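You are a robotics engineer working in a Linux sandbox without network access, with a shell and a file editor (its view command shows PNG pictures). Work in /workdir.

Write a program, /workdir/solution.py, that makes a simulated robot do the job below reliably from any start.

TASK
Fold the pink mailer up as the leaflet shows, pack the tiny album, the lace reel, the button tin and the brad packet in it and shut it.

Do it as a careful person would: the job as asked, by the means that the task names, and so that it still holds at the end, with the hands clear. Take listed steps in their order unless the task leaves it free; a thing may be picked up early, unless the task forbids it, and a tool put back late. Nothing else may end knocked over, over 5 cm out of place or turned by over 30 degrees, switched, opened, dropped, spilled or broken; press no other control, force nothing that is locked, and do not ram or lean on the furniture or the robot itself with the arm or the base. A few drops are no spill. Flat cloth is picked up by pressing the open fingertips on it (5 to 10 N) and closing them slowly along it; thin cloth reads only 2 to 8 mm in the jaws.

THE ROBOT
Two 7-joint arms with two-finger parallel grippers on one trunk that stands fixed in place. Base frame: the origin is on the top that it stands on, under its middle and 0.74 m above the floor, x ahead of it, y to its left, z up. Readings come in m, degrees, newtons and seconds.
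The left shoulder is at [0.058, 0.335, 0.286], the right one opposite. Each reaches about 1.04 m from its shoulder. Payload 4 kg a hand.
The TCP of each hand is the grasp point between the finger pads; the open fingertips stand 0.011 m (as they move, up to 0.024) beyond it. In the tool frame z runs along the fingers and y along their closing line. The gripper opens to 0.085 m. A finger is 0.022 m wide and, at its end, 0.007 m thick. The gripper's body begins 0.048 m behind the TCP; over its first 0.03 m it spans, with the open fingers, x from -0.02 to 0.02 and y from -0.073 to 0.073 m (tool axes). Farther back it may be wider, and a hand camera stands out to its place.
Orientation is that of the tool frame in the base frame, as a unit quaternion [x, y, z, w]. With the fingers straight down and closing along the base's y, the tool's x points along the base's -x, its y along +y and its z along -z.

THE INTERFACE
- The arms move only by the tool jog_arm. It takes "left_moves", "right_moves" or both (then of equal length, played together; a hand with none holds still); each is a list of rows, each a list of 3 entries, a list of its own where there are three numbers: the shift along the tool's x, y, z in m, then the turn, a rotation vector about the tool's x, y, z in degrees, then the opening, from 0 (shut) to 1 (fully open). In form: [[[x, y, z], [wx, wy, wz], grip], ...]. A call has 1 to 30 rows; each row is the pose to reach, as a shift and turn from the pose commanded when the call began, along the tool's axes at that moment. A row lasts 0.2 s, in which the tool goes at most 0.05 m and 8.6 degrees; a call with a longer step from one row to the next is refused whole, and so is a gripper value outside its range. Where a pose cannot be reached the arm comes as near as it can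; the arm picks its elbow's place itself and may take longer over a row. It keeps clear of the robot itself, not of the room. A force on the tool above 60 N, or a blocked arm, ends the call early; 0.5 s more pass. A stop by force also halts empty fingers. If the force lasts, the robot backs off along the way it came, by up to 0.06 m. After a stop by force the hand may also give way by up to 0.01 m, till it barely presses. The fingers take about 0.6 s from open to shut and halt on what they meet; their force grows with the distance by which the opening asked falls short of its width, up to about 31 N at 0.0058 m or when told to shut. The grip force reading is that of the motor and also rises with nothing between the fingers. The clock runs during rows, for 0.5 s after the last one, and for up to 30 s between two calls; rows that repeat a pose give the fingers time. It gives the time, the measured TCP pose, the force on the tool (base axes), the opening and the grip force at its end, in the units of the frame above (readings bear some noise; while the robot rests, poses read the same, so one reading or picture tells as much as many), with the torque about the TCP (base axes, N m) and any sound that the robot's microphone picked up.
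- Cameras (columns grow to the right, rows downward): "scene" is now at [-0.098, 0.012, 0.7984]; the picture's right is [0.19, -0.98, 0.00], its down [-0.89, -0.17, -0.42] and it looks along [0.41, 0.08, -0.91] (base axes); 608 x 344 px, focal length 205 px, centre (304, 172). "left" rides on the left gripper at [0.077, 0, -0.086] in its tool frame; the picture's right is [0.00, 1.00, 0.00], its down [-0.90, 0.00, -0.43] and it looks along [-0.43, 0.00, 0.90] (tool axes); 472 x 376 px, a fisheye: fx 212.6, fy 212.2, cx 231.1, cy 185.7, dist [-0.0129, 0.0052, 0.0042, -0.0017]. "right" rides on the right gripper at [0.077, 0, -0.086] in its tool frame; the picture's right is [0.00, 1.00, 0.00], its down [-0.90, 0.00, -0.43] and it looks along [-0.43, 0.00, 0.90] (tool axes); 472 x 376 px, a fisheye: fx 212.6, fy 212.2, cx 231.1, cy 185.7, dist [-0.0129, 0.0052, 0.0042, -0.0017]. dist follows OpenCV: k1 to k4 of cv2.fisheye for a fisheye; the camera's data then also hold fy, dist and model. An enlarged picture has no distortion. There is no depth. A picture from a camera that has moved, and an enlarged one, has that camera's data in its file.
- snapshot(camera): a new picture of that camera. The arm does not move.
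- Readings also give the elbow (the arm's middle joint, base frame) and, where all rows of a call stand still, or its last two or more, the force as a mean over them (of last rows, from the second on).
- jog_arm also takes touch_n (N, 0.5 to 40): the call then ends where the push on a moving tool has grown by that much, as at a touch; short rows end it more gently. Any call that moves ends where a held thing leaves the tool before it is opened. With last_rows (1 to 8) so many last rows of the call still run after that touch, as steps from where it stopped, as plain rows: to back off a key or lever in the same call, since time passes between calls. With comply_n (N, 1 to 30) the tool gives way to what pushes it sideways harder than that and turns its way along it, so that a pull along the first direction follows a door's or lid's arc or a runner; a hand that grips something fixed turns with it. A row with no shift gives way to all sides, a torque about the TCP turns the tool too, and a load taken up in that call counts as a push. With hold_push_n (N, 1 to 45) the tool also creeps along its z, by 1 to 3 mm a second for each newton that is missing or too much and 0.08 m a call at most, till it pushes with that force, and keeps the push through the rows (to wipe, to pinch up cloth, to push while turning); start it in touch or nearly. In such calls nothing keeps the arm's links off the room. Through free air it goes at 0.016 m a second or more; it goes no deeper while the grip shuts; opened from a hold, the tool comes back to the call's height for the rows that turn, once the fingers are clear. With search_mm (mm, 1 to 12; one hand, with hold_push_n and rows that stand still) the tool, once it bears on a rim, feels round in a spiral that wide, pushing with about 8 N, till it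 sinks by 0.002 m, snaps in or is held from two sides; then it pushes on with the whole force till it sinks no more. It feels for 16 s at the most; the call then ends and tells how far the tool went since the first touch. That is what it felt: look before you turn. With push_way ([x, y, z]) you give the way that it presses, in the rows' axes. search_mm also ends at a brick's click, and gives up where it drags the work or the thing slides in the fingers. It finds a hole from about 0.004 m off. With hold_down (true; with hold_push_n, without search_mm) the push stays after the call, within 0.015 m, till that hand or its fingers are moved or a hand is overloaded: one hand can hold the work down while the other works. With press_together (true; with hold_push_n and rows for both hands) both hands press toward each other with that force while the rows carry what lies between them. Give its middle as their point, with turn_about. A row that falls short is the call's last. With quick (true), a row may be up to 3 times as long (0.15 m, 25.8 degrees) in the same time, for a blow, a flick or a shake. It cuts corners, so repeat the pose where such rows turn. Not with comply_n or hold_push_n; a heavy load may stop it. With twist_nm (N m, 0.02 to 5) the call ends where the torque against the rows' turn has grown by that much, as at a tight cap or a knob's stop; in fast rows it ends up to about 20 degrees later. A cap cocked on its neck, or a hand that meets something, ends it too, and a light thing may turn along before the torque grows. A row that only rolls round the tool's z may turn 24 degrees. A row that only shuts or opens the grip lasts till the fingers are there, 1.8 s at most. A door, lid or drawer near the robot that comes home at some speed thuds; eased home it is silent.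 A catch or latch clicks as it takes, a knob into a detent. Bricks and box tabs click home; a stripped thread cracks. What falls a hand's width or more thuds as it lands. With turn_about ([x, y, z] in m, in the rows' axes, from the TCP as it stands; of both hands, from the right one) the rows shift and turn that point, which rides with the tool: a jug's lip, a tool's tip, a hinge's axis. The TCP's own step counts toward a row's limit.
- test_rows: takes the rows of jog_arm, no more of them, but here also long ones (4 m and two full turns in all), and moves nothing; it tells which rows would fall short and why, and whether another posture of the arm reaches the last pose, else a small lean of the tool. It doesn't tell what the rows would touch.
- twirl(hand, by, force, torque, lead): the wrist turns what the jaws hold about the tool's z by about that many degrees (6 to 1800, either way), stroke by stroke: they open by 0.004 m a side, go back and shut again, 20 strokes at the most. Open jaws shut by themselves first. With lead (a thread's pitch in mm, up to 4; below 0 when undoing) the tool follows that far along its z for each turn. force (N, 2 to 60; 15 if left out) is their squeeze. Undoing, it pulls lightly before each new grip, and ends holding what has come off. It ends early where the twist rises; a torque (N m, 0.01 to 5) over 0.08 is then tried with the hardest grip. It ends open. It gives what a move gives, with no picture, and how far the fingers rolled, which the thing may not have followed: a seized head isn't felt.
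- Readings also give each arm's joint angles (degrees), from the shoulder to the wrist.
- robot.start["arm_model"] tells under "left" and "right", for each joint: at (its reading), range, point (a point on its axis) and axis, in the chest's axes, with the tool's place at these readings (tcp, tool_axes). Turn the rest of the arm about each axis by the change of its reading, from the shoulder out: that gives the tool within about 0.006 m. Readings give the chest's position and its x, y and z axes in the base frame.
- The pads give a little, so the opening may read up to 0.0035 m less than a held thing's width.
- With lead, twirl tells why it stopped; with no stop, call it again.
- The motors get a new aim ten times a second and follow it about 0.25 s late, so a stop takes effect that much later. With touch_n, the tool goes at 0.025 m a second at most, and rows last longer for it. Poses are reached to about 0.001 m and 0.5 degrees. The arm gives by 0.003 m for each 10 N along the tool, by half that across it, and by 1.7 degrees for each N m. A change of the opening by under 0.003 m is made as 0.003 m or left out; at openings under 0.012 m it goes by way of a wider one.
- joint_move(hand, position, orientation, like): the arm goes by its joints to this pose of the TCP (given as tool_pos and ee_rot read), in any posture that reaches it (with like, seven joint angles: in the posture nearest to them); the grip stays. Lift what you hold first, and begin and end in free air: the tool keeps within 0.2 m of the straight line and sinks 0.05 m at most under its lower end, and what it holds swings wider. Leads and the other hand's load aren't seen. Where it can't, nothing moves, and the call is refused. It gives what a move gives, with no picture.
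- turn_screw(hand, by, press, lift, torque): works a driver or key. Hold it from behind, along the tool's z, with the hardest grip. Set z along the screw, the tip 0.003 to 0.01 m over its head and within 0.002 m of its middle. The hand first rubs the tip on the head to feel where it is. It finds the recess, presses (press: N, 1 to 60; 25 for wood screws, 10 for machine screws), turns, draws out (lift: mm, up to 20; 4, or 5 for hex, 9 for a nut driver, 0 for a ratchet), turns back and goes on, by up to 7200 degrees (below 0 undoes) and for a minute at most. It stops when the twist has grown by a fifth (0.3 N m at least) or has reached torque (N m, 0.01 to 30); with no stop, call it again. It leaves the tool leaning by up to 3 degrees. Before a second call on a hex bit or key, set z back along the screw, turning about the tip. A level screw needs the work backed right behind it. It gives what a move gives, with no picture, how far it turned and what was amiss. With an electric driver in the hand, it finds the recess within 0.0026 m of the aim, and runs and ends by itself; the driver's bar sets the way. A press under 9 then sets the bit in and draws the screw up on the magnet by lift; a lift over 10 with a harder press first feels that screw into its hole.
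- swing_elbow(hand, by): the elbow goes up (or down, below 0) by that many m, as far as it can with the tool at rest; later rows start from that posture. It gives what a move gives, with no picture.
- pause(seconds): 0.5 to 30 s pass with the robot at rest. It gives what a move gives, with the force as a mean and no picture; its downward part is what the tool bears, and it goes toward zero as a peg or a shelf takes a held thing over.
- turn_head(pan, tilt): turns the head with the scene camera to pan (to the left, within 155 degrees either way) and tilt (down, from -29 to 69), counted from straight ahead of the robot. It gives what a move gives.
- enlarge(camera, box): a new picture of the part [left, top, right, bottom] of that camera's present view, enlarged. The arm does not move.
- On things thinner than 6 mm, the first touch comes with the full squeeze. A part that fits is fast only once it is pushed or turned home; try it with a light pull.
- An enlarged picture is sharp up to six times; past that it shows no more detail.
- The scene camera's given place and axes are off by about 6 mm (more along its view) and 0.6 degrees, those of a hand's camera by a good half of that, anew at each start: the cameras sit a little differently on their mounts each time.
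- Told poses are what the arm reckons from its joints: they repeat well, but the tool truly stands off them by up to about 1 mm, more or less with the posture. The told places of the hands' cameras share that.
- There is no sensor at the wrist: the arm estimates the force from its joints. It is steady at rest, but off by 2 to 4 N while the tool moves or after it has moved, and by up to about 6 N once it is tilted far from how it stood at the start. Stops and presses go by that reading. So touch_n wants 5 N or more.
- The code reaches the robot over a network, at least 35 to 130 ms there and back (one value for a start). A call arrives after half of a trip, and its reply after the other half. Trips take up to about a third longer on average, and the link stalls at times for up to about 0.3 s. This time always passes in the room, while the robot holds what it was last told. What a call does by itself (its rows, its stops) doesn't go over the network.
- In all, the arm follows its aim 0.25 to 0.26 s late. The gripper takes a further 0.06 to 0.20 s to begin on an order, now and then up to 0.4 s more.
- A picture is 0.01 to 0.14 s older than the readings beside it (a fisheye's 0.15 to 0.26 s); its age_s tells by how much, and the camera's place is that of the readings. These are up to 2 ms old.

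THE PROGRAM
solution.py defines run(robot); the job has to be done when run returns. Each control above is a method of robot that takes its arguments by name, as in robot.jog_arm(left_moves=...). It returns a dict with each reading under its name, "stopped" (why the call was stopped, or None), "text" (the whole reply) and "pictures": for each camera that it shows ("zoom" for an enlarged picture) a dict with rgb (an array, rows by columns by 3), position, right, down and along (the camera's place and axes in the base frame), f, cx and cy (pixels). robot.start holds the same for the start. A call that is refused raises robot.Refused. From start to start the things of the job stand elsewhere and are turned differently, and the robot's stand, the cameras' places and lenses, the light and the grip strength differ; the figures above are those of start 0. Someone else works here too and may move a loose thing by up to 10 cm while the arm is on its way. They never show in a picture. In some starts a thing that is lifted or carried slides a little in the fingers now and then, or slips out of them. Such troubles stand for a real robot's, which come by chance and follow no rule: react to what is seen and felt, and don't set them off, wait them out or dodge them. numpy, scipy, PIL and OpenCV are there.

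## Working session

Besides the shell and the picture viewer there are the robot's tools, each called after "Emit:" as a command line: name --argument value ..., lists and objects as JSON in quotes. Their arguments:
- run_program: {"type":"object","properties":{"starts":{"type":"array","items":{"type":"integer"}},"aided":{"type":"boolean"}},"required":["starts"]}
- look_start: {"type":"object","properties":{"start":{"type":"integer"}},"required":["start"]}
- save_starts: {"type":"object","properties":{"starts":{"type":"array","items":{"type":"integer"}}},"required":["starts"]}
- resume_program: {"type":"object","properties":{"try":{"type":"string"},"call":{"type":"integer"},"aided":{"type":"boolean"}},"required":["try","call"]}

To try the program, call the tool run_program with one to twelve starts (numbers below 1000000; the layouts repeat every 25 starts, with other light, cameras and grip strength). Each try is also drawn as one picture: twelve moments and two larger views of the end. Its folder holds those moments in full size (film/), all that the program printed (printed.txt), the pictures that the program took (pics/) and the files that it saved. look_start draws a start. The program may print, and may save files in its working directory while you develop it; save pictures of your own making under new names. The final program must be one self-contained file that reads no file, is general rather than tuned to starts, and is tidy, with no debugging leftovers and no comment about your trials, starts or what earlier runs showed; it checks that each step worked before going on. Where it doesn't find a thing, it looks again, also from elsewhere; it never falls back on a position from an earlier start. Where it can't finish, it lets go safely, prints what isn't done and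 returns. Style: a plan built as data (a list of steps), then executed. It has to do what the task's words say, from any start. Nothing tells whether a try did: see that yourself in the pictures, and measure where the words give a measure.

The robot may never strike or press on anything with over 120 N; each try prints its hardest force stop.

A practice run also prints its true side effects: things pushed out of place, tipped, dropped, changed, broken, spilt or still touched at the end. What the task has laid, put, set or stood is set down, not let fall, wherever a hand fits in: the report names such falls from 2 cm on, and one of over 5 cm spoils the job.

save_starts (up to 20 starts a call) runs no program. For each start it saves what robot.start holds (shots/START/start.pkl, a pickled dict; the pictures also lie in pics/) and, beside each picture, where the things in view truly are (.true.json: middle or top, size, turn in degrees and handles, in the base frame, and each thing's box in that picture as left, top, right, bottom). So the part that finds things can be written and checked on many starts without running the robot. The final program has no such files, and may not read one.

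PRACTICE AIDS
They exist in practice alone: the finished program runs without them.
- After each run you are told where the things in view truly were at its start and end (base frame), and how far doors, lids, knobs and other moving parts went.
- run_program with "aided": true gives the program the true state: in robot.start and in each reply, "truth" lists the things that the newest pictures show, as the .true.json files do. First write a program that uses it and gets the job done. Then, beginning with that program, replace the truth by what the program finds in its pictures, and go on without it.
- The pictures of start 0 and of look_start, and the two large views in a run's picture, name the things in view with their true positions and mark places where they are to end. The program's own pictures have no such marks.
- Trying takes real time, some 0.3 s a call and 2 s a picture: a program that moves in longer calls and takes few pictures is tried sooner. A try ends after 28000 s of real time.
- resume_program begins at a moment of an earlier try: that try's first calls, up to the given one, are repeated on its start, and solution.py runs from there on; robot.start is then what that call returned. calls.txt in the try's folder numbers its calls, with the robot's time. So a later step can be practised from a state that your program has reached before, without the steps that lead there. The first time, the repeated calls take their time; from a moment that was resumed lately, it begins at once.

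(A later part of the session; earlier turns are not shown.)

Emit:
run_program --starts '[223,264,278,280,283,284]' --aided true

```text
start 223: the program ran to its end; ended at 1252 s after 582 calls; force stops 0; side effects: none; picture: runs/111_start223/film.png
truly, at the start (base frame, m): pink mailer middle [0.193, -0.168, 0.002], turned -22.0 degrees; tiny album middle [0.565, -0.146, 0.014], turned 148.0 degrees; pink mailer inside top [0.194, -0.165, 0.003], turned -22.0 degrees; lace reel middle [0.495, -0.097, 0.014], turned 145.0 degrees; button tin middle [0.622, -0.064, 0.014], turned 137.0 degrees; brad packet middle [0.555, -0.017, 0.013], turned 141.0 degrees; pink mailer right inner wall middle [0.39, -0.246, 0.002], turned to 0.0 degrees (shut 90.0, open 0.0); pink mailer right wall top middle [0.357, -0.233, 0.002], turned to 0.1 degrees (shut 90.0, open 0.0); pink mailer right outer wall middle [0.324, -0.22, 0.002], turned to 0.1 degrees (shut 90.0, open 0.0); pink mailer right front ear middle [0.282, -0.309, 0.002], turned to 0.0 degrees (shut 90.0, open 0.0); pink mailer right back ear middle [0.354, -0.127, 0.002], turned to 0.0 degrees (shut 90.0, open 0.0); wooden goods platter middle [0.56, -0.082, 0.005], turned 145.0 degrees; pink mailer right lid wing middle [0.378, -0.029, 0.002], turned to 0.2 degrees (shut 90.0, open 0.0); mailer leaflet middle [0.225, -0.04, 0.136], turned -100.0 degrees; pink mailer front wall middle [0.156, -0.26, 0.002], turned to 0.0 degrees (shut 90.0, open 0.0); pink mailer tuck flap middle [0.299, 0.102, 0.002], turned to 0.0 degrees (shut 90.0, open 0.0)
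truly, at the end (base frame, m): pink mailer right wall top middle [0.552, -0.413, 0.066], turned to 92.4 degrees (shut 90.0, open 0.0); pink mailer lid middle [0.499, -0.322, 0.064], turned to 90.9 degrees (shut 90.0, open 0.0); pink mailer front wall middle [0.441, -0.356, 0.034], turned to 89.2 degrees (shut 90.0, open 0.0); pink mailer tuck flap middle [0.443, -0.354, 0.033], turned to 88.7 degrees (shut 90.0, open 0.0); pink mailer right inner wall middle [0.55, -0.41, 0.034], turned to 87.0 degrees (shut 90.0, open 0.0); pink mailer right outer wall middle [0.553, -0.416, 0.034], turned to 89.6 degrees (shut 90.0, open 0.0); pink mailer left wall top middle [0.446, -0.231, 0.066], turned to 92.9 degrees (shut 90.0, open 0.0); pink mailer left lid wing middle [0.451, -0.24, 0.04], turned to 94.1 degrees (shut 90.0, open 0.0); pink mailer back wall middle [0.556, -0.289, 0.034], turned to 91.1 degrees (shut 90.0, open 0.0); pink mailer left inner wall middle [0.448, -0.234, 0.034], turned to 86.5 degrees (shut 90.0, open 0.0); pink mailer left outer wall middle [0.444, -0.228, 0.034], turned to 89.6 degrees (shut 90.0, open 0.0)
truly, parts that move: pink mailer right inner wall turns from 90 (shut) to 0 (open) degrees: 0 at the start, 0 to 125 on the way, 87 at the end; pink mailer right wall top turns from 90 (shut) to 0 (open) degrees: 0.1 at the start, -0.1 to 94.6 on the way, 92.4 at the end; pink mailer right outer wall turns from 90 (shut) to 0 (open) degrees: 0.1 at the start, -0.1 to 90.4 on the way, 89.6 at the end; pink mailer right front ear turns from 90 (shut) to 0 (open) degrees: 0 at the start, -78.6 to 152.6 on the way, 89.6 at the end; pink mailer right back ear turns from 90 (shut) to 0 (open) degrees: 0 at the start, -40.1 to 147.6 on the way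, 89.6 at the end; pink mailer right lid wing turns from 90 (shut) to 0 (open) degrees: 0.2 at the start, 0.2 to 165.3 on the way, 94.5 at the end; pink mailer front wall turns from 90 (shut) to 0 (open) degrees: 0 at the start, 0 to 161.3 on the way, 89.2 at the end; pink mailer tuck flap turns from 90 (shut) to 0 (open) degrees: 0 at the start, -1.3 to 123 on the way, 88.7 at the end
calibrated: error [-0.6 -1.9  0.4] mount [ 5.6  0.7  2.6  0.1 -0.1  0.4]
   track 127 took 3 pictures
#111 t=266 hfwu L7 w0 -> 55 moved [0, 3, -1] fw=56
#156 t=314 ffw R11 w4 -> 93 moved [0, -1, 0] fw=94 lfe=-44
#172 t=348 DRAG l24 to [279, -302, -110] miss 3
#172 t=373 lbw R45 w1 -> 43 moved [3, -3, 0] bw=40 lfe=-43 rfe=-44
#194 t=388 DRAG l23 to [259, -322, -120] miss 1
#194 t=437 fbw R20 w1 -> 88 moved [-1, -1, -1] lfe=-43 lbe=-21 rbe=-21
#217 t=463 DRAG l31 to [379, -303, -60] miss 2
#217 t=517 flbei L38 w0 -> 85 moved [0, 1, 0] bw=85 l=-4 lbe=85 rfe=-44 rbe=-21
#247 t=550 flfei L43 w0 -> 88 moved [0, 0, 0] fw=88 bw=85 l=-4 lfe=88 rfe=-44 rbe=-21
#262 t=582 frbei R32 w0 -> 86 moved [2, -3, 0] fw=88 bw=84 lfe=88 lbe=85 rbe=84
#275 t=600 frfei R30 w0 -> 90 moved [1, 0, 0] bw=84 lfe=88 lbe=85 rfe=87 rbe=84
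#281 t=634 hliwu L75 w0 -> 21 moved [1, 0, 0] bw=84 l=-4 lfe=88 rfe=87 rbe=84
#299 t=646 DRAG r27 to [399, -323, -80] miss 3
   heard 330 click, click
#299 t=702 rlsi L32 w0 -> 90 moved [6, -1, 0] bw=88 l=-4 rfe=87 rbe=84
#334 t=729 DRAG r22 to [360, 37, -90] miss 2
#334 t=767 hriwu R39 w0 -> 20 moved [1, 0, 0] bw=88 l=-4 riw=23
   heard 373 click, click
#360 t=824 rrsi R24 w0 -> 86 moved [2, 0, 1] l=-4 riw=86
#380 t=842 DRAG l63 to [299, -282, -120] miss 2
   stopped 406 jog_arm stopped in row 5 (left hand): the force on the tool changed by as much as was asked; the commanded pose now lies on the row's line, as far along as the tool got
#380 t=890 pack the tiny album True [ 1.3 -1.4] 0
   stopped 430 jog_arm stopped in row 5 (left hand): the force on the tool changed by as much as was asked; the commanded pose now lies on the row's line, as far along as the tool got
#414 t=929 pack the lace reel True [0.2 0.4] 41
#437 t=945 DRAG r41 to [399, -283, -80] miss 1
   stopped 462 jog_arm stopped in row 5 (right hand): the force on the tool changed by as much as was asked; the commanded pose now lies on the row's line, as far along as the tool go
#437 t=988 pack the button tin True [-0.1  0.1] 3
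#469 t=1026 pack the brad packet True [ 0.  -0.7] -1
#492 t=1064 bt L46 w0 -> 65 moved [0, 0, 0] l=-3 lw=-7 rwt=93 riw=86
#505 t=1100 flwi L55 w0 -> 94 moved [-2, 0, 2] lw=94 rwt=93 riw=86
#516 t=1142 frwi R59 w0 -> 94 moved [-1, -3, -1] lw=94 rwt=93 rw=95
#531 t=1172 DRAG r24 to [499, -323, -60] miss 1
#531 t=1209 sl R40 w1 -> 90 moved [1, -3, 0] lwt=94 liw=86 lw=94
The mailer is folded, packed and shut.

start 264: the program ran to its end; ended at 1034 s after 454 calls; force stops 0; side effects: none; picture: runs/111_start264/film.png
truly, at the start (base frame, m): pink mailer middle [0.213, -0.074, 0.002], turned 62.0 degrees; tiny album middle [0.309, 0.325, 0.014], turned 72.0 degrees; pink mailer inside top [0.209, -0.072, 0.003], turned 62.0 degrees; lace reel middle [0.339, 0.404, 0.014], turned 69.0 degrees; button tin middle [0.402, 0.289, 0.014], turned 61.0 degrees; brad packet middle [0.432, 0.366, 0.013], turned 65.0 degrees; pink mailer right front ear middle [0.362, 0.0, 0.002], turned to -0.0 degrees (shut 90.0, open 0.0); pink mailer right wall top middle [0.295, 0.082, 0.002], turned to 0.0 degrees (shut 90.0, open 0.0); pink mailer right inner wall middle [0.312, 0.114, 0.002], turned to 0.0 degrees (shut 90.0, open 0.0); pink mailer right outer wall middle [0.279, 0.051, 0.002], turned to 0.0 degrees (shut 90.0, open 0.0); wooden goods platter middle [0.37, 0.344, 0.005], turned 69.0 degrees; pink mailer right back ear middle [0.189, 0.091, 0.002], turned to 0.0 degrees (shut 90.0, open 0.0); pink mailer front wall middle [0.3, -0.12, 0.002], turned to 0.0 degrees (shut 90.0, open 0.0); album binding leaflet middle [0.489, 0.996, 0.233], turned 45.0 degrees; pink mailer back wall middle [0.125, -0.028, 0.002], turned to -0.0 degrees (shut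 90.0, open 0.0); pink mailer right lid wing middle [0.094, 0.125, 0.002], turned to 0.0 degrees (shut 90.0, open 0.0)
truly, at the end (base frame, m): pink mailer middle [0.432, 0.106, 0.002], turned -94.0 degrees; tiny album middle [0.46, 0.077, 0.013], turned 177.0 degrees; pink mailer inside top [0.436, 0.106, 0.003], turned -94.0 degrees; brad packet middle [0.464, 0.148, 0.012], turned 86.0 degrees; pink mailer left wall top middle [0.44, 0.211, 0.066], turned to 91.8 degrees (shut 90.0, open 0.0); wooden goods platter middle [0.378, 0.324, 0.005], turned 71.0 degrees; pink mailer left outer wall middle [0.44, 0.214, 0.034], turned to 89.6 degrees (shut 90.0, open 0.0); pink mailer left lid wing middle [0.439, 0.201, 0.04], turned to 94.7 degrees (shut 90.0, open 0.0); pink mailer left inner wall middle [0.44, 0.207, 0.034], turned to 87.5 degrees (shut 90.0, open 0.0)
truly, parts that move: pink mailer right front ear turns from 90 (shut) to 0 (open) degrees: -0 at the start, -73.3 to 151.6 on the way, 89.6 at the end; pink mailer right wall top turns from 90 (shut) to 0 (open) degrees: 0 at the start, -0.1 to 94.6 on the way, 92.3 at the end; pink mailer right inner wall turns from 90 (shut) to 0 (open) degrees: 0 at the start, 0 to 127.6 on the way, 87.1 at the end; pink mailer right outer wall turns from 90 (shut) to 0 (open) degrees: 0 at the start, -0.1 to 90.4 on the way, 89.6 at the end; pink mailer right back ear turns from 90 (shut) to 0 (open) degrees: 0 at the start, -45.1 to 150.8 on the way, 89.6 at the end; pink mailer front wall turns from 90 (shut) to 0 (open) degrees: 0 at the start, 0 to 159.7 on the way, 89.2 at the end; pink mailer back wall turns from 90 (shut) to 0 (open) degrees: -0 at the start, -0.2 to 152.1 on the way, 91.1 at the end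; pink mailer right lid wing turns from 90 (shut) to 0 (open) degrees: 0 at the start, -22.2 to 162 on the way, 93.1 at the end
calibrated: error [ 0.5 -1.2  0.4] mount [  9.   -2.7 -13.3  -0.4  -0.9   0.1]
#37 t=94 hfwu L26 w2 -> 52 moved [-1, 1, 0] fw=53
#50 t=123 ffw L33 w9 -> 93 moved [0, 0, 0] fw=92 lfe=-40 rfe=-40
#64 t=158 DRAG l107 to [320, -36, -105] miss 1
#64 t=188 lbw R77 w1 -> 42 moved [1, -1, 0] bw=40 lfe=-40 rfe=-40
#89 t=233 fbw R26 w1 -> 94 moved [-2, 0, -1] lfe=-40 lbe=-24 rbe=-24
#101 t=269 flbei L26 w0 -> 87 moved [-1, 1, 0] bw=85 lbe=87 rfe=-40 rbe=-24
#115 t=296 DRAG r92 to [461, 78, -145] miss 3
#115 t=325 flfei L43 w0 -> 88 moved [1, 0, 0] fw=87 bw=84 lfe=87 lbe=87 rfe=-40 rbe=-24
#136 t=348 DRAG r113 to [489, 106, -115] miss 0
#136 t=394 frbei R32 w0 -> 86 moved [1, 0, 0] bw=85 lfe=87 lbe=87 rbe=86
#162 t=410 frfei R43 w0 -> 85 moved [0, 0, 0] fw=88 bw=85 lfe=87 lbe=87 rfe=86 rbe=86
#167 t=450 hliwu L65 w0 -> 20 moved [1, 1, 0] fw=88 bw=85 liw=20 rfe=86 rbe=86
#183 t=476 DRAG r111 to [377, -8, -135] miss 1
   heard 211 click, click
#183 t=532 rlsi L27 w0 -> 87 moved [2, -1, -1] bw=88 liw=86 rfe=86 rbe=86
#217 t=566 DRAG l90 to [560, 205, -115] miss 1
#217 t=606 hriwu R135 w0 -> 22 moved [4, 2, -1] bw=88 lwt=93 liw=86 riw=22
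   heard 252 click, click
#241 t=650 rrsi R32 w0 -> 91 moved [4, -1, 1] lwt=93 liw=86 riw=86
   REFUSED joint_move it found no way there; nothing moved
   REFUSED joint_move it found no way there; nothing moved
   REFUSED joint_move it found no way there; nothing moved
   stopped 281 jog_arm stopped in row 5 (left hand): the force on the tool changed by as much as was asked; the commanded pose now lies on the row's line, as far along as the tool got
#259 t=699 pack the tiny album True [0.1 0.4] 0
#289 t=732 pack the lace reel True [-0.1 -1.8] 56
#309 t=756 pack the button tin False [ -48.5 -151.1] -3
pack the button tin: the button tin is not in the fingers
#322 t=790 pack the button tin True [0.2 0.6] -56
#344 t=815 pack the brad packet True [-0.5 -1.4] 0
#363 t=849 bt R27 w1 -> 66 moved [1, 0, 0] lwt=93 liw=87 rw=-8
#376 t=886 DRAG l89 to [433, 106, -95] miss 1
#376 t=929 flwi L28 w0 -> 94 moved [0, 1, 1] lwt=92 lw=95 rwt=93 riw=87 rw=-8
#407 t=966 frwi R24 w0 -> 93 moved [0, -1, 0] lwt=92 liw=87 lw=95 rwt=92 rw=93
#423 t=1024 sl L36 w0 -> 90 moved [0, 1, 0] rwt=92 riw=87 rw=93
The mailer is folded, packed and shut.

start 278: the program ran to its end; ended at 907 s after 409 calls; force stops 0; side effects: none; picture: runs/111_start278/film.png
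truly, at the start (base frame, m): pink mailer middle [0.372, -0.248, 0.002], turned 125.0 degrees; tiny album middle [0.276, 0.124, 0.014], turned -154.0 degrees; pink mailer inside top [0.369, -0.25, 0.003], turned 125.0 degrees; lace reel middle [0.197, 0.091, 0.014], turned -157.0 degrees; button tin middle [0.237, 0.216, 0.014], turned -165.0 degrees; brad packet middle [0.161, 0.184, 0.013], turned -161.0 degrees; pink mailer left front ear middle [0.53, -0.303, 0.002], turned to -0.0 degrees (shut 90.0, open 0.0); pink mailer left outer wall middle [0.453, -0.364, 0.002], turned to 0.0 degrees (shut 90.0, open 0.0); pink mailer front wall middle [0.454, -0.191, 0.002], turned to 0.0 degrees (shut 90.0, open 0.0); pink mailer left wall top middle [0.473, -0.393, 0.002], turned to 0.0 degrees (shut 90.0, open 0.0); pink mailer left inner wall middle [0.494, -0.422, 0.002], turned to 0.0 degrees (shut 90.0, open 0.0); pink mailer left back ear middle [0.369, -0.414, 0.002], turned to 0.0 degrees (shut 90.0, open 0.0); pink mailer back wall middle [0.291, -0.304, 0.002], turned to -0.0 degrees (shut 90.0, open 0.0); pink mailer right front ear middle [0.376, -0.081, 0.002], turned to -0.0 degrees (shut 90.0, open 0.0); pink mailer right outer wall middle [0.292, -0.132, 0.002], turned to 0.0 degrees (shut 90.0, open 0.0); pink mailer left lid wing middle [0.279, -0.46, 0.002], turned to 0.0 degrees (shut 90.0, open 0.0)
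truly, at the end (base frame, m): pink mailer middle [0.411, -0.081, 0.002], turned -90.0 degrees; pink mailer right wall top middle [0.411, -0.186, 0.066], turned to 92.2 degrees (shut 90.0, open 0.0); pink mailer right outer wall middle [0.411, -0.189, 0.034], turned to 89.6 degrees (shut 90.0, open 0.0); pink mailer right lid wing middle [0.411, -0.176, 0.04], turned to 94.9 degrees (shut 90.0, open 0.0); pink mailer right inner wall middle [0.411, -0.182, 0.034], turned to 87.2 degrees (shut 90.0, open 0.0)
truly, parts that move: pink mailer left front ear turns from 90 (shut) to 0 (open) degrees: -0 at the start, -73.8 to 151.4 on the way, 89.6 at the end; pink mailer left outer wall turns from 90 (shut) to 0 (open) degrees: 0 at the start, -0.1 to 90.5 on the way, 89.6 at the end; pink mailer front wall turns from 90 (shut) to 0 (open) degrees: 0 at the start, 0 to 159.8 on the way, 89.2 at the end; pink mailer left wall top turns from 90 (shut) to 0 (open) degrees: 0 at the start, -0.1 to 94.5 on the way, 92.6 at the end; pink mailer left inner wall turns from 90 (shut) to 0 (open) degrees: 0 at the start, 0 to 124.6 on the way, 86.7 at the end; pink mailer left back ear turns from 90 (shut) to 0 (open) degrees: 0 at the start, -27.8 to 150.9 on the way, 89.6 at the end; pink mailer back wall turns from 90 (shut) to 0 (open) degrees: -0 at the start, -0.4 to 147.7 on the way, 91.1 at the end; pink mailer right front ear turns from 90 (shut) to 0 (open) degrees: -0 at the start, -73.8 to 153.9 on the way, 89.6 at the end
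calibrated: error [ 0.2 -0.2 -0.1] mount [-6.2  2.  -4.1 -0.5 -0.2  0.2]
#37 t=113 hfwu R9 w0 -> 6 moved [-1, -6, 0] fw=5
#51 t=145 hfwu R10 w0 -> 51 moved [0, -5, 0] fw=52
#63 t=193 ffw L64 w0 -> 93 moved [0, 1, 0] fw=92 lfe=-40 rfe=-40
#79 t=214 DRAG r82 to [450, -160, 270] miss 3
#79 t=245 lbw L51 w0 -> 43 moved [1, 1, 0] bw=40 lfe=-40 rfe=-40
#100 t=289 fbw L48 w0 -> 90 moved [-3, 0, 1] lbe=-13 rfe=-40 rbe=-13
#112 t=335 flbei L48 w0 -> 88 moved [0, -1, 0] bw=82 lbe=86 rfe=-40 rbe=-13
#131 t=358 flfei L42 w0 -> 86 moved [-1, 1, 0] fw=88 bw=82 lfe=86 lbe=86 rfe=-40 rbe=-13
#138 t=397 frbei R39 w0 -> 86 moved [1, -1, 0] fw=88 bw=83 lfe=86 lbe=86 rbe=86
#155 t=418 DRAG r63 to [470, -80, -90] miss 1
#155 t=448 frfei R21 w0 -> 89 moved [1, 0, 0] fw=88 bw=81 lfe=86 lbe=86 rbe=86
#180 t=488 hliwu L73 w0 -> 22 moved [0, 0, 0] fw=88 bw=81 liw=22 rbe=86
   heard 208 click, click
#196 t=537 rlsi L39 w0 -> 87 moved [4, 0, -1] fw=88 bw=88 liw=86 rbe=86
#215 t=568 hriwu R62 w0 -> 22 moved [0, -1, 0] fw=88 bw=88 lwt=93 liw=86 riw=22
   heard 246 click, click
#233 t=622 rrsi R16 w0 -> 88 moved [6, -2, 1] lwt=93 liw=86 riw=86
   stopped 271 jog_arm stopped in row 5 (right hand): the force on the tool changed by as much as was asked; the commanded pose now lies on the row's line, as far along as the tool go
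#252 t=659 pack the tiny album True [-0.3 -0.2] -1
#278 t=690 pack the lace reel True [ 0.1 -0.7] -53
#300 t=718 pack the button tin True [0.1 0.7] 44
   stopped 336 jog_arm stopped in row 5 (left hand): the force on the tool changed by as much as was asked; the commanded pose now lies on the row's line, as far along as the tool got
#322 t=753 pack the brad packet True [-1.1 -0.6] 0
#343 t=780 bt L63 w0 -> 65 moved [0, 0, 0] lw=-7 rwt=93 riw=86
#354 t=803 flwi L48 w0 -> 91 moved [-1, 1, 1] lwt=93 lw=94 rwt=93 riw=86
#362 t=839 frwi R36 w0 -> 97 moved [-2, -3, -2] lwt=93 liw=87 lw=94 rwt=93 rw=95
#376 t=860 DRAG r67 to [410, -80, -90] miss 2
#376 t=899 sl R39 w1 -> 90 moved [1, -1, 0] lwt=93 liw=87 lw=94
The mailer is folded, packed and shut.

start 280: the program ran to its end; ended at 939 s after 421 calls; force stops 0; side effects: none; picture: runs/111_start280/film.png
truly, at the start (base frame, m): pink mailer middle [0.25, -0.165, 0.002], turned 53.0 degrees; tiny album middle [0.228, 0.233, 0.014], turned 103.0 degrees; pink mailer inside top [0.247, -0.163, 0.003], turned 53.0 degrees; lace reel middle [0.214, 0.317, 0.014], turned 100.0 degrees; button tin middle [0.327, 0.25, 0.014], turned 92.0 degrees; brad packet middle [0.313, 0.331, 0.013], turned 96.0 degrees; pink mailer right inner wall middle [0.378, 0.004, 0.002], turned to 0.0 degrees (shut 90.0, open 0.0); pink mailer right wall top middle [0.356, -0.024, 0.002], turned to 0.0 degrees (shut 90.0, open 0.0); pink mailer right front ear middle [0.409, -0.117, 0.002], turned to -0.0 degrees (shut 90.0, open 0.0); pink mailer right outer wall middle [0.335, -0.053, 0.002], turned to 0.0 degrees (shut 90.0, open 0.0); pink mailer right back ear middle [0.253, 0.001, 0.002], turned to 0.0 degrees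 (shut 90.0, open 0.0); wooden goods platter middle [0.271, 0.281, 0.005], turned 100.0 degrees; pink mailer front wall middle [0.329, -0.225, 0.002], turned to 0.0 degrees (shut 90.0, open 0.0); pink mailer back wall middle [0.171, -0.106, 0.002], turned to -0.0 degrees (shut 90.0, open 0.0); pink mailer right lid wing middle [0.165, 0.051, 0.002], turned to 0.0 degrees (shut 90.0, open 0.0); pink mailer lid middle [0.093, -0.047, 0.002], turned to 0.0 degrees (shut 90.0, open 0.0)
truly, at the end (base frame, m): pink mailer middle [0.372, -0.263, 0.002], turned -130.0 degrees; pink mailer right wall top middle [0.305, -0.345, 0.066], turned to 92.7 degrees (shut 90.0, open 0.0); pink mailer lid middle [0.372, -0.264, 0.064], turned to 90.9 degrees (shut 90.0, open 0.0); pink mailer back wall middle [0.422, -0.305, 0.034], turned to 91.1 degrees (shut 90.0, open 0.0); pink mailer right lid wing middle [0.311, -0.337, 0.04], turned to 94.2 degrees (shut 90.0, open 0.0); pink mailer right inner wall middle [0.307, -0.342, 0.034], turned to 86.7 degrees (shut 90.0, open 0.0); pink mailer right outer wall middle [0.303, -0.347, 0.034], turned to 89.6 degrees (shut 90.0, open 0.0); pink mailer left wall top middle [0.439, -0.182, 0.066], turned to 92.5 degrees (shut 90.0, open 0.0); pink mailer left lid wing middle [0.433, -0.189, 0.04], turned to 92.3 degrees (shut 90.0, open 0.0); pink mailer tuck flap middle [0.322, -0.223, 0.033], turned to 88.8 degrees (shut 90.0, open 0.0); pink mailer front wall middle [0.32, -0.221, 0.034], turned to 89.2 degrees (shut 90.0, open 0.0); pink mailer left inner wall middle [0.436, -0.185, 0.034], turned to 86.9 degrees (shut 90.0, open 0.0); pink mailer left outer wall middle [0.441, -0.18, 0.034], turned to 89.6 degrees (shut 90.0,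 open 0.0); wooden goods platter middle [0.278, 0.286, 0.005], turned 98.0 degrees
truly, parts that move: pink mailer right inner wall turns from 90 (shut) to 0 (open) degrees: 0 at the start, 0 to 127.2 on the way, 86.7 at the end; pink mailer right wall top turns from 90 (shut) to 0 (open) degrees: 0 at the start, -0.5 to 94.6 on the way, 92.7 at the end; pink mailer right front ear turns from 90 (shut) to 0 (open) degrees: -0 at the start, -77.4 to 151.2 on the way, 89.6 at the end; pink mailer right outer wall turns from 90 (shut) to 0 (open) degrees: 0 at the start, -0.1 to 90.4 on the way, 89.6 at the end; pink mailer right back ear turns from 90 (shut) to 0 (open) degrees: 0 at the start, -31.8 to 151.1 on the way, 89.6 at the end; pink mailer front wall turns from 90 (shut) to 0 (open) degrees: 0 at the start, 0 to 160.9 on the way, 89.2 at the end; pink mailer back wall turns from 90 (shut) to 0 (open) degrees: -0 at the start, -0.8 to 148.9 on the way, 91.1 at the end; pink mailer right lid wing turns from 90 (shut) to 0 (open) degrees: 0 at the start, -22.3 to 164 on the way, 94.2 at the end
calibrated: error [-0.7 -0.1 -0.2] mount [ 7.6 -9.5 -9.2 -0.2 -0.5  0.1]
#37 t=110 hfwu R26 w2 -> 51 moved [0, -1, 0] fw=54
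#51 t=128 ffw R46 w9 -> 94 moved [0, 0, 0] fw=94 lfe=-43 rfe=-43
#59 t=159 DRAG l82 to [351, -161, -90] miss 1
#59 t=188 lbw L29 w0 -> 44 moved [1, 0, 0] bw=41 lfe=-42 rfe=-42
#81 t=235 fbw L55 w0 -> 91 moved [-1, -1, 0] lbe=-16 rfe=-42 rbe=-16
#93 t=280 flbei L27 w0 -> 88 moved [-1, 0, 0] bw=83 lbe=86 rfe=-42 rbe=-16
#109 t=296 flfei L43 w0 -> 84 moved [0, 0, 0] bw=82 lfe=86 lbe=86 rfe=-42 rbe=-16
#114 t=326 DRAG r38 to [372, -102, 310] miss 2
#114 t=360 frbei R48 w0 -> 88 moved [2, 0, 0] bw=83 lfe=86 lbe=86 rbe=86
#140 t=377 frfei R23 w0 -> 89 moved [0, 0, 0] fw=88 bw=83 lfe=86 lbe=86 rfe=86 rbe=86
#146 t=398 DRAG r43 to [372, -102, -100] miss 2
#146 t=419 hliwu L37 w0 -> 20 moved [0, 0, 0] bw=83 liw=22 rfe=86 rbe=86
   heard 184 click, click
#172 t=469 rlsi L39 w0 -> 87 moved [1, -1, 0] bw=88 liw=86 rfe=86 rbe=86
#191 t=485 DRAG r45 to [372, 38, 270] miss 2
#191 t=526 hriwu R44 w0 -> 20 moved [1, 0, 0] bw=88 lwt=93 liw=86 riw=23
   heard 230 click, click
#217 t=581 rrsi R28 w0 -> 88 moved [4, -1, 1] lwt=93 liw=86 riw=86
   stopped 254 jog_arm stopped in row 5 (left hand): the force on the tool changed by as much as was asked; the commanded pose now lies on the row's line, as far along as the tool got
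#237 t=624 pack the tiny album True [-1.2  1.7] -1
#262 t=660 pack the lace reel True [0.7 0.9] -66
#285 t=695 pack the button tin True [ 0.7 -0.3] -48
   stopped 323 jog_arm stopped in row 5 (left hand): the force on the tool changed by as much as was asked; the commanded pose now lies on the row's line, as far along as the tool got
#309 t=729 pack the brad packet True [-0.1  0.8] 1
#330 t=754 bt R48 w1 -> 65 moved [0, -1, 0] lwt=93 liw=86 rw=-8
#342 t=781 DRAG l22 to [371, -262, 270] miss 2
#342 t=820 flwi L56 w0 -> 92 moved [1, 0, 1] lwt=92 lw=93 rwt=93 riw=86 rw=-7
#371 t=863 frwi R29 w0 -> 94 moved [-1, -3, -1] lwt=92 liw=87 lw=92 rwt=93 rw=94
#385 t=892 DRAG l20 to [371, -262, 230] miss 3
#385 t=932 sl R30 w1 -> 90 moved [2, -3, 0] lwt=92 liw=87 lw=92
The mailer is folded, packed and shut.

start 283: the program ran to its end; ended at 957 s after 413 calls; force stops 0; side effects: none; picture: runs/111_start283/film.png
truly, at the start (base frame, m): pink mailer middle [0.255, -0.185, 0.002], turned 75.0 degrees; tiny album middle [0.404, 0.219, 0.014], turned -82.0 degrees; pink mailer inside top [0.251, -0.184, 0.003], turned 75.0 degrees; lace reel middle [0.412, 0.134, 0.014], turned -85.0 degrees; button tin middle [0.304, 0.209, 0.014], turned -93.0 degrees; brad packet middle [0.312, 0.128, 0.013], turned -89.0 degrees; wooden goods platter middle [0.358, 0.174, 0.005], turned -85.0 degrees; pink mailer right front ear middle [0.384, -0.08, 0.002], turned to -0.0 degrees (shut 90.0, open 0.0); pink mailer front wall middle [0.351, -0.21, 0.002], turned to 0.0 degrees (shut 90.0, open 0.0); pink mailer right outer wall middle [0.291, -0.049, 0.002], turned to 0.0 degrees (shut 90.0, open 0.0); pink mailer right wall top middle [0.3, -0.014, 0.002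], turned to 0.0 degrees (shut 90.0, open 0.0); pink mailer right inner wall middle [0.309, 0.02, 0.002], turned to 0.0 degrees (shut 90.0, open 0.0); pink mailer left front ear middle [0.315, -0.34, 0.002], turned to -0.0 degrees (shut 90.0, open 0.0); pink mailer right back ear middle [0.195, -0.029, 0.002], turned to 0.0 degrees (shut 90.0, open 0.0); pink mailer back wall middle [0.159, -0.16, 0.002], turned to -0.0 degrees (shut 90.0, open 0.0); pink mailer left outer wall middle [0.219, -0.321, 0.002], turned to 0.0 degrees (shut 90.0, open 0.0)
truly, at the end (base frame, m): pink mailer middle [0.421, -0.158, 0.002], turned -91.0 degrees; pink mailer right wall top middle [0.42, -0.264, 0.066], turned to 92.1 degrees (shut 90.0, open 0.0); pink mailer right outer wall middle [0.42, -0.267, 0.034], turned to 89.6 degrees (shut 90.0, open 0.0); pink mailer right lid wing middle [0.42, -0.253, 0.04], turned to 94.8 degrees (shut 90.0, open 0.0); pink mailer right inner wall middle [0.42, -0.26, 0.034], turned to 87.3 degrees (shut 90.0, open 0.0); pink mailer lid middle [0.422, -0.158, 0.064], turned to 90.9 degrees (shut 90.0, open 0.0); pink mailer back wall middle [0.487, -0.159, 0.034], turned to 91.1 degrees (shut 90.0, open 0.0)
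truly, parts that move: pink mailer right front ear turns from 90 (shut) to 0 (open) degrees: -0 at the start, -75.4 to 150.6 on the way, 89.6 at the end; pink mailer front wall turns from 90 (shut) to 0 (open) degrees: 0 at the start, 0 to 160.3 on the way, 89.2 at the end; pink mailer right outer wall turns from 90 (shut) to 0 (open) degrees: 0 at the start, -0.1 to 90.4 on the way, 89.6 at the end; pink mailer right wall top turns from 90 (shut) to 0 (open) degrees: 0 at the start, -0.8 to 94.3 on the way, 92.1 at the end; pink mailer right inner wall turns from 90 (shut) to 0 (open) degrees: 0 at the start, 0 to 125.8 on the way, 87.3 at the end; pink mailer left front ear turns from 90 (shut) to 0 (open) degrees: -0 at the start, -75.4 to 152.1 on the way, 89.6 at the end; pink mailer right back ear turns from 90 (shut) to 0 (open) degrees: 0 at the start, -23.7 to 149.5 on the way, 89.6 at the end; pink mailer back wall turns from 90 (shut) to 0 (open) degrees: -0 at the start, -0.5 to 146 on the way, 91.1 at the end
4   0.1]
#37 t=114 hfwu L26 w2 -> 52 moved [0, 0, 0] fw=52
#50 t=152 ffw R41 w2 -> 94 moved [0, -1, 0] fw=93 lfe=-41 rfe=-41
#66 t=179 DRAG r25 to [403, -279, -90] miss 3
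#66 t=213 lbw L53 w0 -> 43 moved [1, 0, 0] bw=41 rfe=-41
#90 t=258 fbw L71 w0 -> 89 moved [-5, -2, 1] lbe=-11 rfe=-41 rbe=-11
#102 t=303 flbei L48 w0 -> 86 moved [0, 0, 0] bw=81 lbe=86 rfe=-41 rbe=-11
#120 t=321 flfei L43 w0 -> 87 moved [0, 0, 0] fw=88 bw=81 lfe=87 lbe=86 rfe=-41 rbe=-11
#125 t=363 frbei R28 w0 -> 86 moved [1, -3, 0] fw=88 bw=81 lfe=87 lbe=86 rbe=85
#140 t=393 DRAG r27 to [423, -379, -80] miss 1
#140 t=430 frfei R38 w0 -> 88 moved [3, -4, 0] fw=88 bw=80 lfe=87 lbe=86 rfe=87 rbe=85
#166 t=466 hliwu L95 w0 -> 22 moved [1, -1, 0] fw=88 bw=80 liw=23 rfe=87 rbe=85
   heard 197 click, click
#180 t=519 rlsi L39 w0 -> 91 moved [4, -1, -1] fw=88 bw=88 liw=87 rfe=87 rbe=85
#204 t=556 hriwu R70 w0 -> 22 moved [2, -4, 0] fw=88 bw=88 lwt=93 liw=87 riw=19
#221 t=584 DRAG r46 to [422, -59, -50] miss 2
   heard 251 click, click
#221 t=639 rrsi R29 w0 -> 86 moved [4, 1, 1] lwt=92 liw=87 riw=86
   REFUSED joint_move it found no way there; nothing moved
   REFUSED joint_move it found no way there; nothing moved
   stopped 277 jog_arm stopped in row 5 (left hand): the force on the tool changed by as much as was asked; the commanded pose now lies on the row's line, as far along as the tool got
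#257 t=694 pack the tiny album True [ 0.5 -2.2] -1
#284 t=707 DRAG r51 to [422, -159, -90] miss 2
   stopped 308 jog_arm stopped in row 5 (left hand): the force on the tool changed by as much as was asked; the commanded pose now lies on the row's line, as far along as the tool got
#284 t=748 pack the lace reel True [ 0.  -0.9] -39
   stopped 330 jog_arm stopped in row 5 (right hand): the force on the tool changed by as much as was asked; the commanded pose now lies on the row's line, as far along as the tool go
#315 t=790 pack the button tin True [0.1 1.9] -65
   stopped 351 jog_arm stopped in row 5 (right hand): the force on the tool changed by as much as was asked; the commanded pose now lies on the row's line, as far along as the tool go
#337 t=821 pack the brad packet True [-0.8  1.1] 0
#358 t=846 bt L63 w0 -> 65 moved [0, 1, 0] lw=-7 rwt=93 riw=86
#369 t=868 flwi L42 w0 -> 93 moved [0, 0, 0] lwt=92 lw=93 rwt=93 riw=86
#376 t=914 frwi R19 w0 -> 94 moved [-1, -2, -1] lwt=92 liw=87 lw=93 rwt=92 rw=95
#394 t=947 sl R34 w1 -> 90 moved [0, 1, 0] lwt=92 liw=87 lw=93
The mailer is folded, packed and shut.

start 284: the program ran to its end; ended at 1007 s after 445 calls; force stops 0; side effects: none; picture: runs/111_start284/film.png
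truly, at the start (base frame, m): pink mailer middle [0.273, -0.261, 0.002], turned 69.0 degrees; tiny album middle [0.358, 0.177, 0.014], turned -149.0 degrees; pink mailer inside top [0.269, -0.259, 0.003], turned 69.0 degrees; lace reel middle [0.282, 0.137, 0.014], turned -152.0 degrees; button tin middle [0.311, 0.265, 0.014], turned -160.0 degrees; brad packet middle [0.238, 0.227, 0.013], turned -156.0 degrees; pink mailer right front ear middle [0.413, -0.17, 0.002], turned to -0.0 degrees (shut 90.0, open 0.0); pink mailer right wall top middle [0.337, -0.096, 0.002], turned to 0.0 degrees (shut 90.0, open 0.0); pink mailer right inner wall middle [0.349, -0.063, 0.002], turned to 0.0 degrees (shut 90.0, open 0.0); pink mailer right outer wall middle [0.324, -0.129, 0.002], turned to 0.0 degrees (shut 90.0, open 0.0); wooden goods platter middle [0.299, 0.202, 0.005], turned -152.0 degrees; pink mailer front wall middle [0.365, -0.296, 0.002], turned to 0.0 degrees (shut 90.0, open 0.0); pink mailer right back ear middle [0.23, -0.1, 0.002], turned to 0.0 degrees (shut 90.0, open 0.0); pink mailer back wall middle [0.18, -0.225, 0.002], turned to -0.0 degrees (shut 90.0, open 0.0); pink mailer right lid wing middle [0.132, -0.076, 0.002], turned to 0.0 degrees (shut 90.0, open 0.0); pink mailer left front ear middle [0.316, -0.422, 0.002], turned to -0.0 degrees (shut 90.0, open 0.0)
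truly, at the end (base frame, m): pink mailer right wall top middle [0.317, -0.313, 0.066], turned to 91.9 degrees (shut 90.0, open 0.0); pink mailer right lid wing middle [0.322, -0.303, 0.04], turned to 95.3 degrees (shut 90.0, open 0.0); pink mailer right outer wall middle [0.316, -0.315, 0.034], turned to 89.6 degrees (shut 90.0, open 0.0); pink mailer lid middle [0.37, -0.222, 0.064], turned to 90.8 degrees (shut 90.0, open 0.0); pink mailer right inner wall middle [0.319, -0.309, 0.034], turned to 87.5 degrees (shut 90.0, open 0.0); pink mailer back wall middle [0.427, -0.255, 0.034], turned to 91.1 degrees (shut 90.0, open 0.0); pink mailer left wall top middle [0.423, -0.13, 0.067], turned to 89.1 degrees (shut 90.0, open 0.0); pink mailer tuck flap middle [0.315, -0.189, 0.033], turned to 88.8 degrees (shut 90.0, open 0.0); pink mailer front wall middle [0.312, -0.188, 0.034], turned to 89.2 degrees (shut 90.0, open 0.0); pink mailer left lid wing middle [0.418, -0.138, 0.04], turned to 92.5 degrees (shut 90.0, open 0.0)
truly, parts that move: pink mailer right front ear turns from 90 (shut) to 0 (open) degrees: -0 at the start, -76.2 to 154.1 on the way, 89.6 at the end; pink mailer right wall top turns from 90 (shut) to 0 (open) degrees: 0 at the start, -0.4 to 94.1 on the way, 91.9 at the end; pink mailer right inner wall turns from 90 (shut) to 0 (open) degrees: 0 at the start, 0 to 126 on the way, 87.5 at the end; pink mailer right outer wall turns from 90 (shut) to 0 (open) degrees: 0 at the start, -0.1 to 90.4 on the way, 89.6 at the end; pink mailer front wall turns from 90 (shut) to 0 (open) degrees: 0 at the start, 0 to 160.6 on the way, 89.2 at the end; pink mailer right back ear turns from 90 (shut) to 0 (open) degrees: 0 at the start, -27.8 to 147.6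 on the way, 89.6 at the end; pink mailer back wall turns from 90 (shut) to 0 (open) degrees: -0 at the start, -0.5 to 147.9 on the way, 91.1 at the end; pink mailer right lid wing turns from 90 (shut) to 0 (open) degrees: 0 at the start, 0 to 165.9 on the way, 95.3 at the end
calibrated: error [-0.2 -1.1 -0. ] mount [  1.1  -7.5 -17.9  -0.3  -0.1   0.2]
#37 t=108 hfwu R26 w2 -> 50 moved [0, -2, 0] fw=54
#51 t=126 ffw R50 w3 -> 93 moved [0, -1, 0] fw=93 lfe=-42 rfe=-42
#59 t=156 DRAG r30 to [350, -360, -90] miss 3
#59 t=182 lbw L51 w0 -> 43 moved [1, 0, 0] bw=40 rfe=-42
#82 t=226 fbw L95 w0 -> 90 moved [-3, -1, 1] lbe=-13 rfe=-42 rbe=-13
#94 t=269 flbei L41 w0 -> 86 moved [-1, 0, 0] bw=83 lbe=86 rfe=-42 rbe=-13
#112 t=294 flfei L31 w0 -> 87 moved [0, 0, 0] fw=87 bw=83 lfe=87 rfe=-42 rbe=-13
#119 t=337 frbei R26 w0 -> 84 moved [2, -4, 0] fw=87 bw=82 lfe=87 lbe=86 rbe=84
#136 t=359 DRAG r33 to [370, -420, 280] miss 2
#136 t=390 frfei R33 w0 -> 89 moved [3, -5, 0] fw=87 bw=80 lfe=87 lbe=86
#162 t=426 hliwu L78 w0 -> 21 moved [0, -1, 0] fw=87 bw=80 liw=24 rbe=84
#177 t=442 DRAG r37 to [370, -400, -100] miss 2
   heard 205 click, click
#177 t=491 rlsi L39 w0 -> 90 moved [5, -3, -1] bw=88 rbe=84
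#209 t=530 hriwu R92 w0 -> 21 moved [2, -4, 0] bw=88
#228 t=556 DRAG r16 to [370, -40, -40] miss 2
   heard 257 click, click
#228 t=621 rrsi R21 w0 -> 86 moved [3, 0, 1] riw=87
   stopped 281 jog_arm stopped in row 5 (left hand): the force on the tool changed by as much as was asked; the commanded pose now lies on the row's line, as far along as the tool got
#262 t=676 pack the tiny album True [ 0.3 -1.4] -2
#289 t=694 DRAG l22 to [370, -260, -90] miss 2
#289 t=732 pack the lace reel True [0.3 0.1] 57
#320 t=750 DRAG l22 to [370, -240, 270] miss 2
   good 330 button tin scene not seen
#320 t=793 pack the button tin True [ 0.3 -2.2] -41
#354 t=824 pack the brad packet True [ 0.7 -1.4] 0
#374 t=856 bt L70 w0 -> 65 moved [0, 0, 0] lw=-8 rwt=93 riw=87
#384 t=886 flwi L46 w0 -> 93 moved [-1, 0, 0] lw=93 rwt=93 riw=87
#393 t=930 frwi R19 w0 -> 95 moved [-2, -3, -2] lw=93 rwt=92 rw=96
#408 t=959 DRAG l34 to [370, -220, 240] miss 2
#408 t=1000 sl R33 w1 -> 90 moved [1, -2, 0] lw=92
The mailer is folded, packed and shut.
```

```bash
cd /workdir; cat /tmp/dry.txt; rm -rf /tmp/src_ctx12a; cp -r src /tmp/src_ctx12a
```

```text
0 [312,-195,128] edge 492 cpu 23+20 sim 664 flights 124 hfwu:L9.  | r-1/0 a31 r27>[403,-279,270].....  | r-1/0 a31 r53>[423,-259,-70]..  | r1/0 a43 r21>[422,-19,-100].........  | r1/0 a91 r52>[422,21,280].. !! fr68/266/2
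1 [270,-137,56] edge 442 cpu 19+21 sim 670 flights 126..  | l1/0 a89 r20>[352,-160,-90]....  | r-1/0 a39 r55>[372,-100,310]..  | r1/0 a43 r51>[372,-100,-100]..  | r1/0 a46 r50>[372,40,270].......  | l1/0 a23 r52>[372,-260,-90]..  | l1/0 a23 r53>[372,-260,230].  
2 [346,-187,83] edge 491 cpu 26+23 sim 755 flights 146..  | r1/0 a24 r20>[402,-280,-90].....  | r-1/0 a28 r52>[422,-380,-80]....  | r-1/0 a32 r36>[421,-20,-100].......  | r-1/0 a83 r39>[422,-100,-80]..... FAIL could not shut the lid !! fr68/266/2
3 [372,-248,125] edge 542 cpu 30+26 sim 615 flights 114 hfwu:R9.  | r-1/0 a90 r25>[452,-58,270]..... frfei:R16...  | r1/0 a93 r65>[451,142,-90].........  
4 [289,-185,80] edge 443 cpu 28+76 sim 708 flights 131..  | r-1/0 a20 r21>[352,-221,-90]....  | l1/0 a40 r22>[372,-162,-50]...  | l1/0 a58 r25>[372,-222,-100]..  | r-1/0 a35 r25>[372,-82,320] rrsi:R18  | l1/0 a23 r35>[372,-262,-90] album:L19/130. tin:L12/64....  | l1/0 a23 r53>[372,-262,230].  
5 [250,-165,53] edge 442 cpu 22+21 sim 667 flights 129..  | l1/0 a83 r27>[352,-160,-90]....  | r-1/0 a39 r55>[372,-100,-50]..  | r1/0 a43 r51>[372,-100,-100]..  | r1/0 a46 r50>[372,40,270].......  | l1/0 a24 r52>[372,-260,-90]..  | l1/0 a24 r53>[372,-260,-130].  
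6 [204,-138,143] edge 437 cpu 29+39 sim 708 flights 146..  | r1/0 a19 r27>[351,-436,-89]..... frfei:R18.  | r1/22 a37 r51>[371,-396,-99]..  | r-1/22 a29 r50>[366,44,271]......  | l1/0 a24 r52>[369,-256,-89]..  | l1/0 a24 r53>[369,-256,-129].  
7 [244,-297,88] edge 442 cpu 23+27 sim 688 flights 134 hfwu:R9.  | r1/22 a31 r27>[353,-359,-90].....  | r1/22 a31 r52>[373,-399,-80]..  | r1/22 a38 r51>[373,-399,-100]..  | r1/0 a15 r32>[372,-39,-40]...  | l1/0 a36 r42>[372,-239,-80].....  | l1/0 a36 r53>[372,-219,-120]. !! fr56/266/2
8 [255,-185,75] edge 494 cpu 29+21 sim 655 flights 129..  | r1/0 a25 r20>[403,-281,-90].....  | r-1/0 a29 r52>[423,-381,280]....  | r1/0 a43 r38>[424,-61,-50]..  | r1/0 a51 r50>[424,-161,-90]..... frwi:R18. !! fr68/266/2
9 [273,-261,69] edge 440 cpu 24+24 sim 694 flights 135..  | r1/22 a30 r27>[350,-360,-90].....  | r1/22 a30 r52>[370,-420,280]..  | r1/22 a37 r51>[370,-400,-100]..  | r1/22 a32 r25>[370,-40,320]..  | l1/0 a22 r38>[370,-260,-90]. tin:L12/30....  | l1/0 a22 r53>[370,-260,230]. !! fr55/266/2
10 [200,-165,-176] edge 441 cpu 20+33 sim 690 flights 127. ffw:R15  | l1/-22 a33 r18>[354,-357,-90].....  | r1/22 a32 r52>[374,-397,-80]..  | r1/22 a38 r51>[374,-397,-100]..  | r1/22 a38 r48>[373,-237,310] rrsi:R11  | l1/-22 a76 r50>[373,-257,-90].. tin:L16/86....  | l1/0 a26 r53>[373,-257,-130]. !! fr57/266/2 fl30/53/-3
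11 [169,-81,37] edge 342 cpu 13+26 sim 672 flights 112..  | l1/0 a106 r25>[319,-36,-105]...  | r-1/0 a92 r20>[404,49,-135].  | r-1/0 a79 r28>[503,120,-125]...  | r-1/0 a79 r27>[390,7,-135].  | l1/0 a89 r35>[602,219,-125]......  | l1/0 a89 r25>[432,106,-95]....  
12 [299,-174,65] edge 492 cpu 23+18 sim 639 flights 127..  | r1/0 a23 r25>[401,-282,-90].....  | r-1/0 a28 r52>[420,-382,280].... rrsi:R15...  | r1/0 a36 r50>[421,-162,-90]... frwi:R17. !! fr67/266/2
13 [298,-162,100] edge 494 cpu 23+23 sim 670 flights 125..  | r-1/0 a51 r40>[383,-164,269]....  | r1/0 a23 r51>[421,-384,-91].....  | r-1/0 a34 r50>[424,-24,259].......  | r-1/0 a131 r39>[425,36,-81]..  
14 [213,-74,62] edge 340 cpu 14+24 sim 712 flights 131..  | l1/0 a103 r25>[332,-23,-105]...  | r-1/0 a103 r15>[403,48,-135].  | r-1/0 a115 r32>[488,104,-115]...  | r-1/0 a115 r29>[389,5,-135].  | r-1/0 a159 r63>[361,34,-135].  | r-1/0 a164 r45>[446,90,-95].........  
15 [322,-129,98] edge 541 cpu 31+23 sim 645 flights 122..  | r-1/0 a74 r20>[432,-158,270].....  | r1/0 a53 r45>[472,-318,-80]............  | r1/0 a58 r53>[472,-298,-110]. !! fl65/107/-2
16 [317,-195,88] edge 442 cpu 24+77 sim 767 flights 146..  | r1/0 a14 r20>[350,-422,-90].....  | r1/22 a53 r52>[370,-422,280]..  | r1/22 a37 r51>[370,-402,-100]..  | r1/22 a33 r32>[372,-62,320]....  | l1/0 a33 r47>[371,-242,-80]....  | l1/0 a33 r53>[371,-222,-120].... FAIL could not shut the lid !! fr72/266/2
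17 [257,-251,97] edge 441 cpu 20+28 sim 716 flights 145 hfwu:R9.  | r-1/0 a22 r27>[351,-200,270]....  | r-1/0 a26 r35>[371,100,-90]...  | r-1/0 a96 r40>[371,-40,-90]..  | r-1/0 a23 r40>[371,260,-90].. reel:R12/12.  | r-1/0 a23 r40>[371,-120,-100]...  | r-1/0 a69 r22>[371,140,-80].. !! fl61/428/3
18 [254,-181,-27] edge 392 cpu 12+39 sim 671 flights 129 hfwu:R11.  | l-1/0 a29 r21>[341,-301,-130]..  | r-1/22 a52 r25>[441,-301,-80]......  | r1/0 a48 r25>[440,-1,-90]..  | l1/0 a3 r40>[301,-281,-120].. tin:L14/34...  | l-1/0 a61 r21>[461,-301,250]..  
19 [214,-178,79] edge 442 cpu 28+29 sim 697 flights 131 hfwu:R9.  | r1/0 a15 r27>[353,-419,-90].....  | r1/22 a54 r52>[373,-399,-80]..  | r1/22 a38 r51>[373,-399,-100]..  | r1/0 a15 r20>[372,-39,-40].  | l1/0 a25 r35>[372,-259,-90].. tin:L15/26....  | l1/0 a25 r53>[372,-259,-130]. !! fr72/266/3
20 [360,-261,118] edge 542 cpu 33+26 sim 686 flights 126 hfwu:R9.  | r-1/0 a81 r27>[453,-159,270].....  | r1/0 a66 r45>[472,-79,-90].... rrsi:R15.......  | r1/0 a68 r60>[412,-79,-90].... FAIL could not shut the lid  
21 [358,-247,144] edge 539 cpu 32+21 sim 633 flights 122..  | r-1/0 a49 r47>[432,-256,271].....  | r1/0 a41 r52>[472,-315,-79]............  | r1/0 a58 r53>[472,-295,-109]. !! fl64/109/-3
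22 [245,-171,112] edge 442 cpu 21+27 sim 684 flights 123 hfwu:R9.  | r-1/0 a34 r27>[353,-178,270]....  | r1/0 a13 r51>[375,-397,-80]...  | r1/22 a39 r51>[375,-397,-100]..  | r1/0 a15 r30>[372,-37,-40].  | l1/0 a27 r47>[374,-257,-90].. tin:L16/41....  | l1/0 a27 r53>[374,-257,-130]. !! fr42/266/1 fl47/44/-3
24 [205,-105,106] edge 444 cpu 21+26 sim 692 flights 136 hfwu:R7.  | r-1/0 a38 r21>[354,-120,270]....  | r1/0 a30 r36>[374,-120,-50].. hliwu:L19  | r1/0 a38 r43>[374,-120,-100]. hriwu:R18  | r1/0 a40 r38>[374,20,310]...  | l1/0 a37 r50>[374,-240,-80].....  | l1/0 a37 r53>[374,-220,-120].  
  
```

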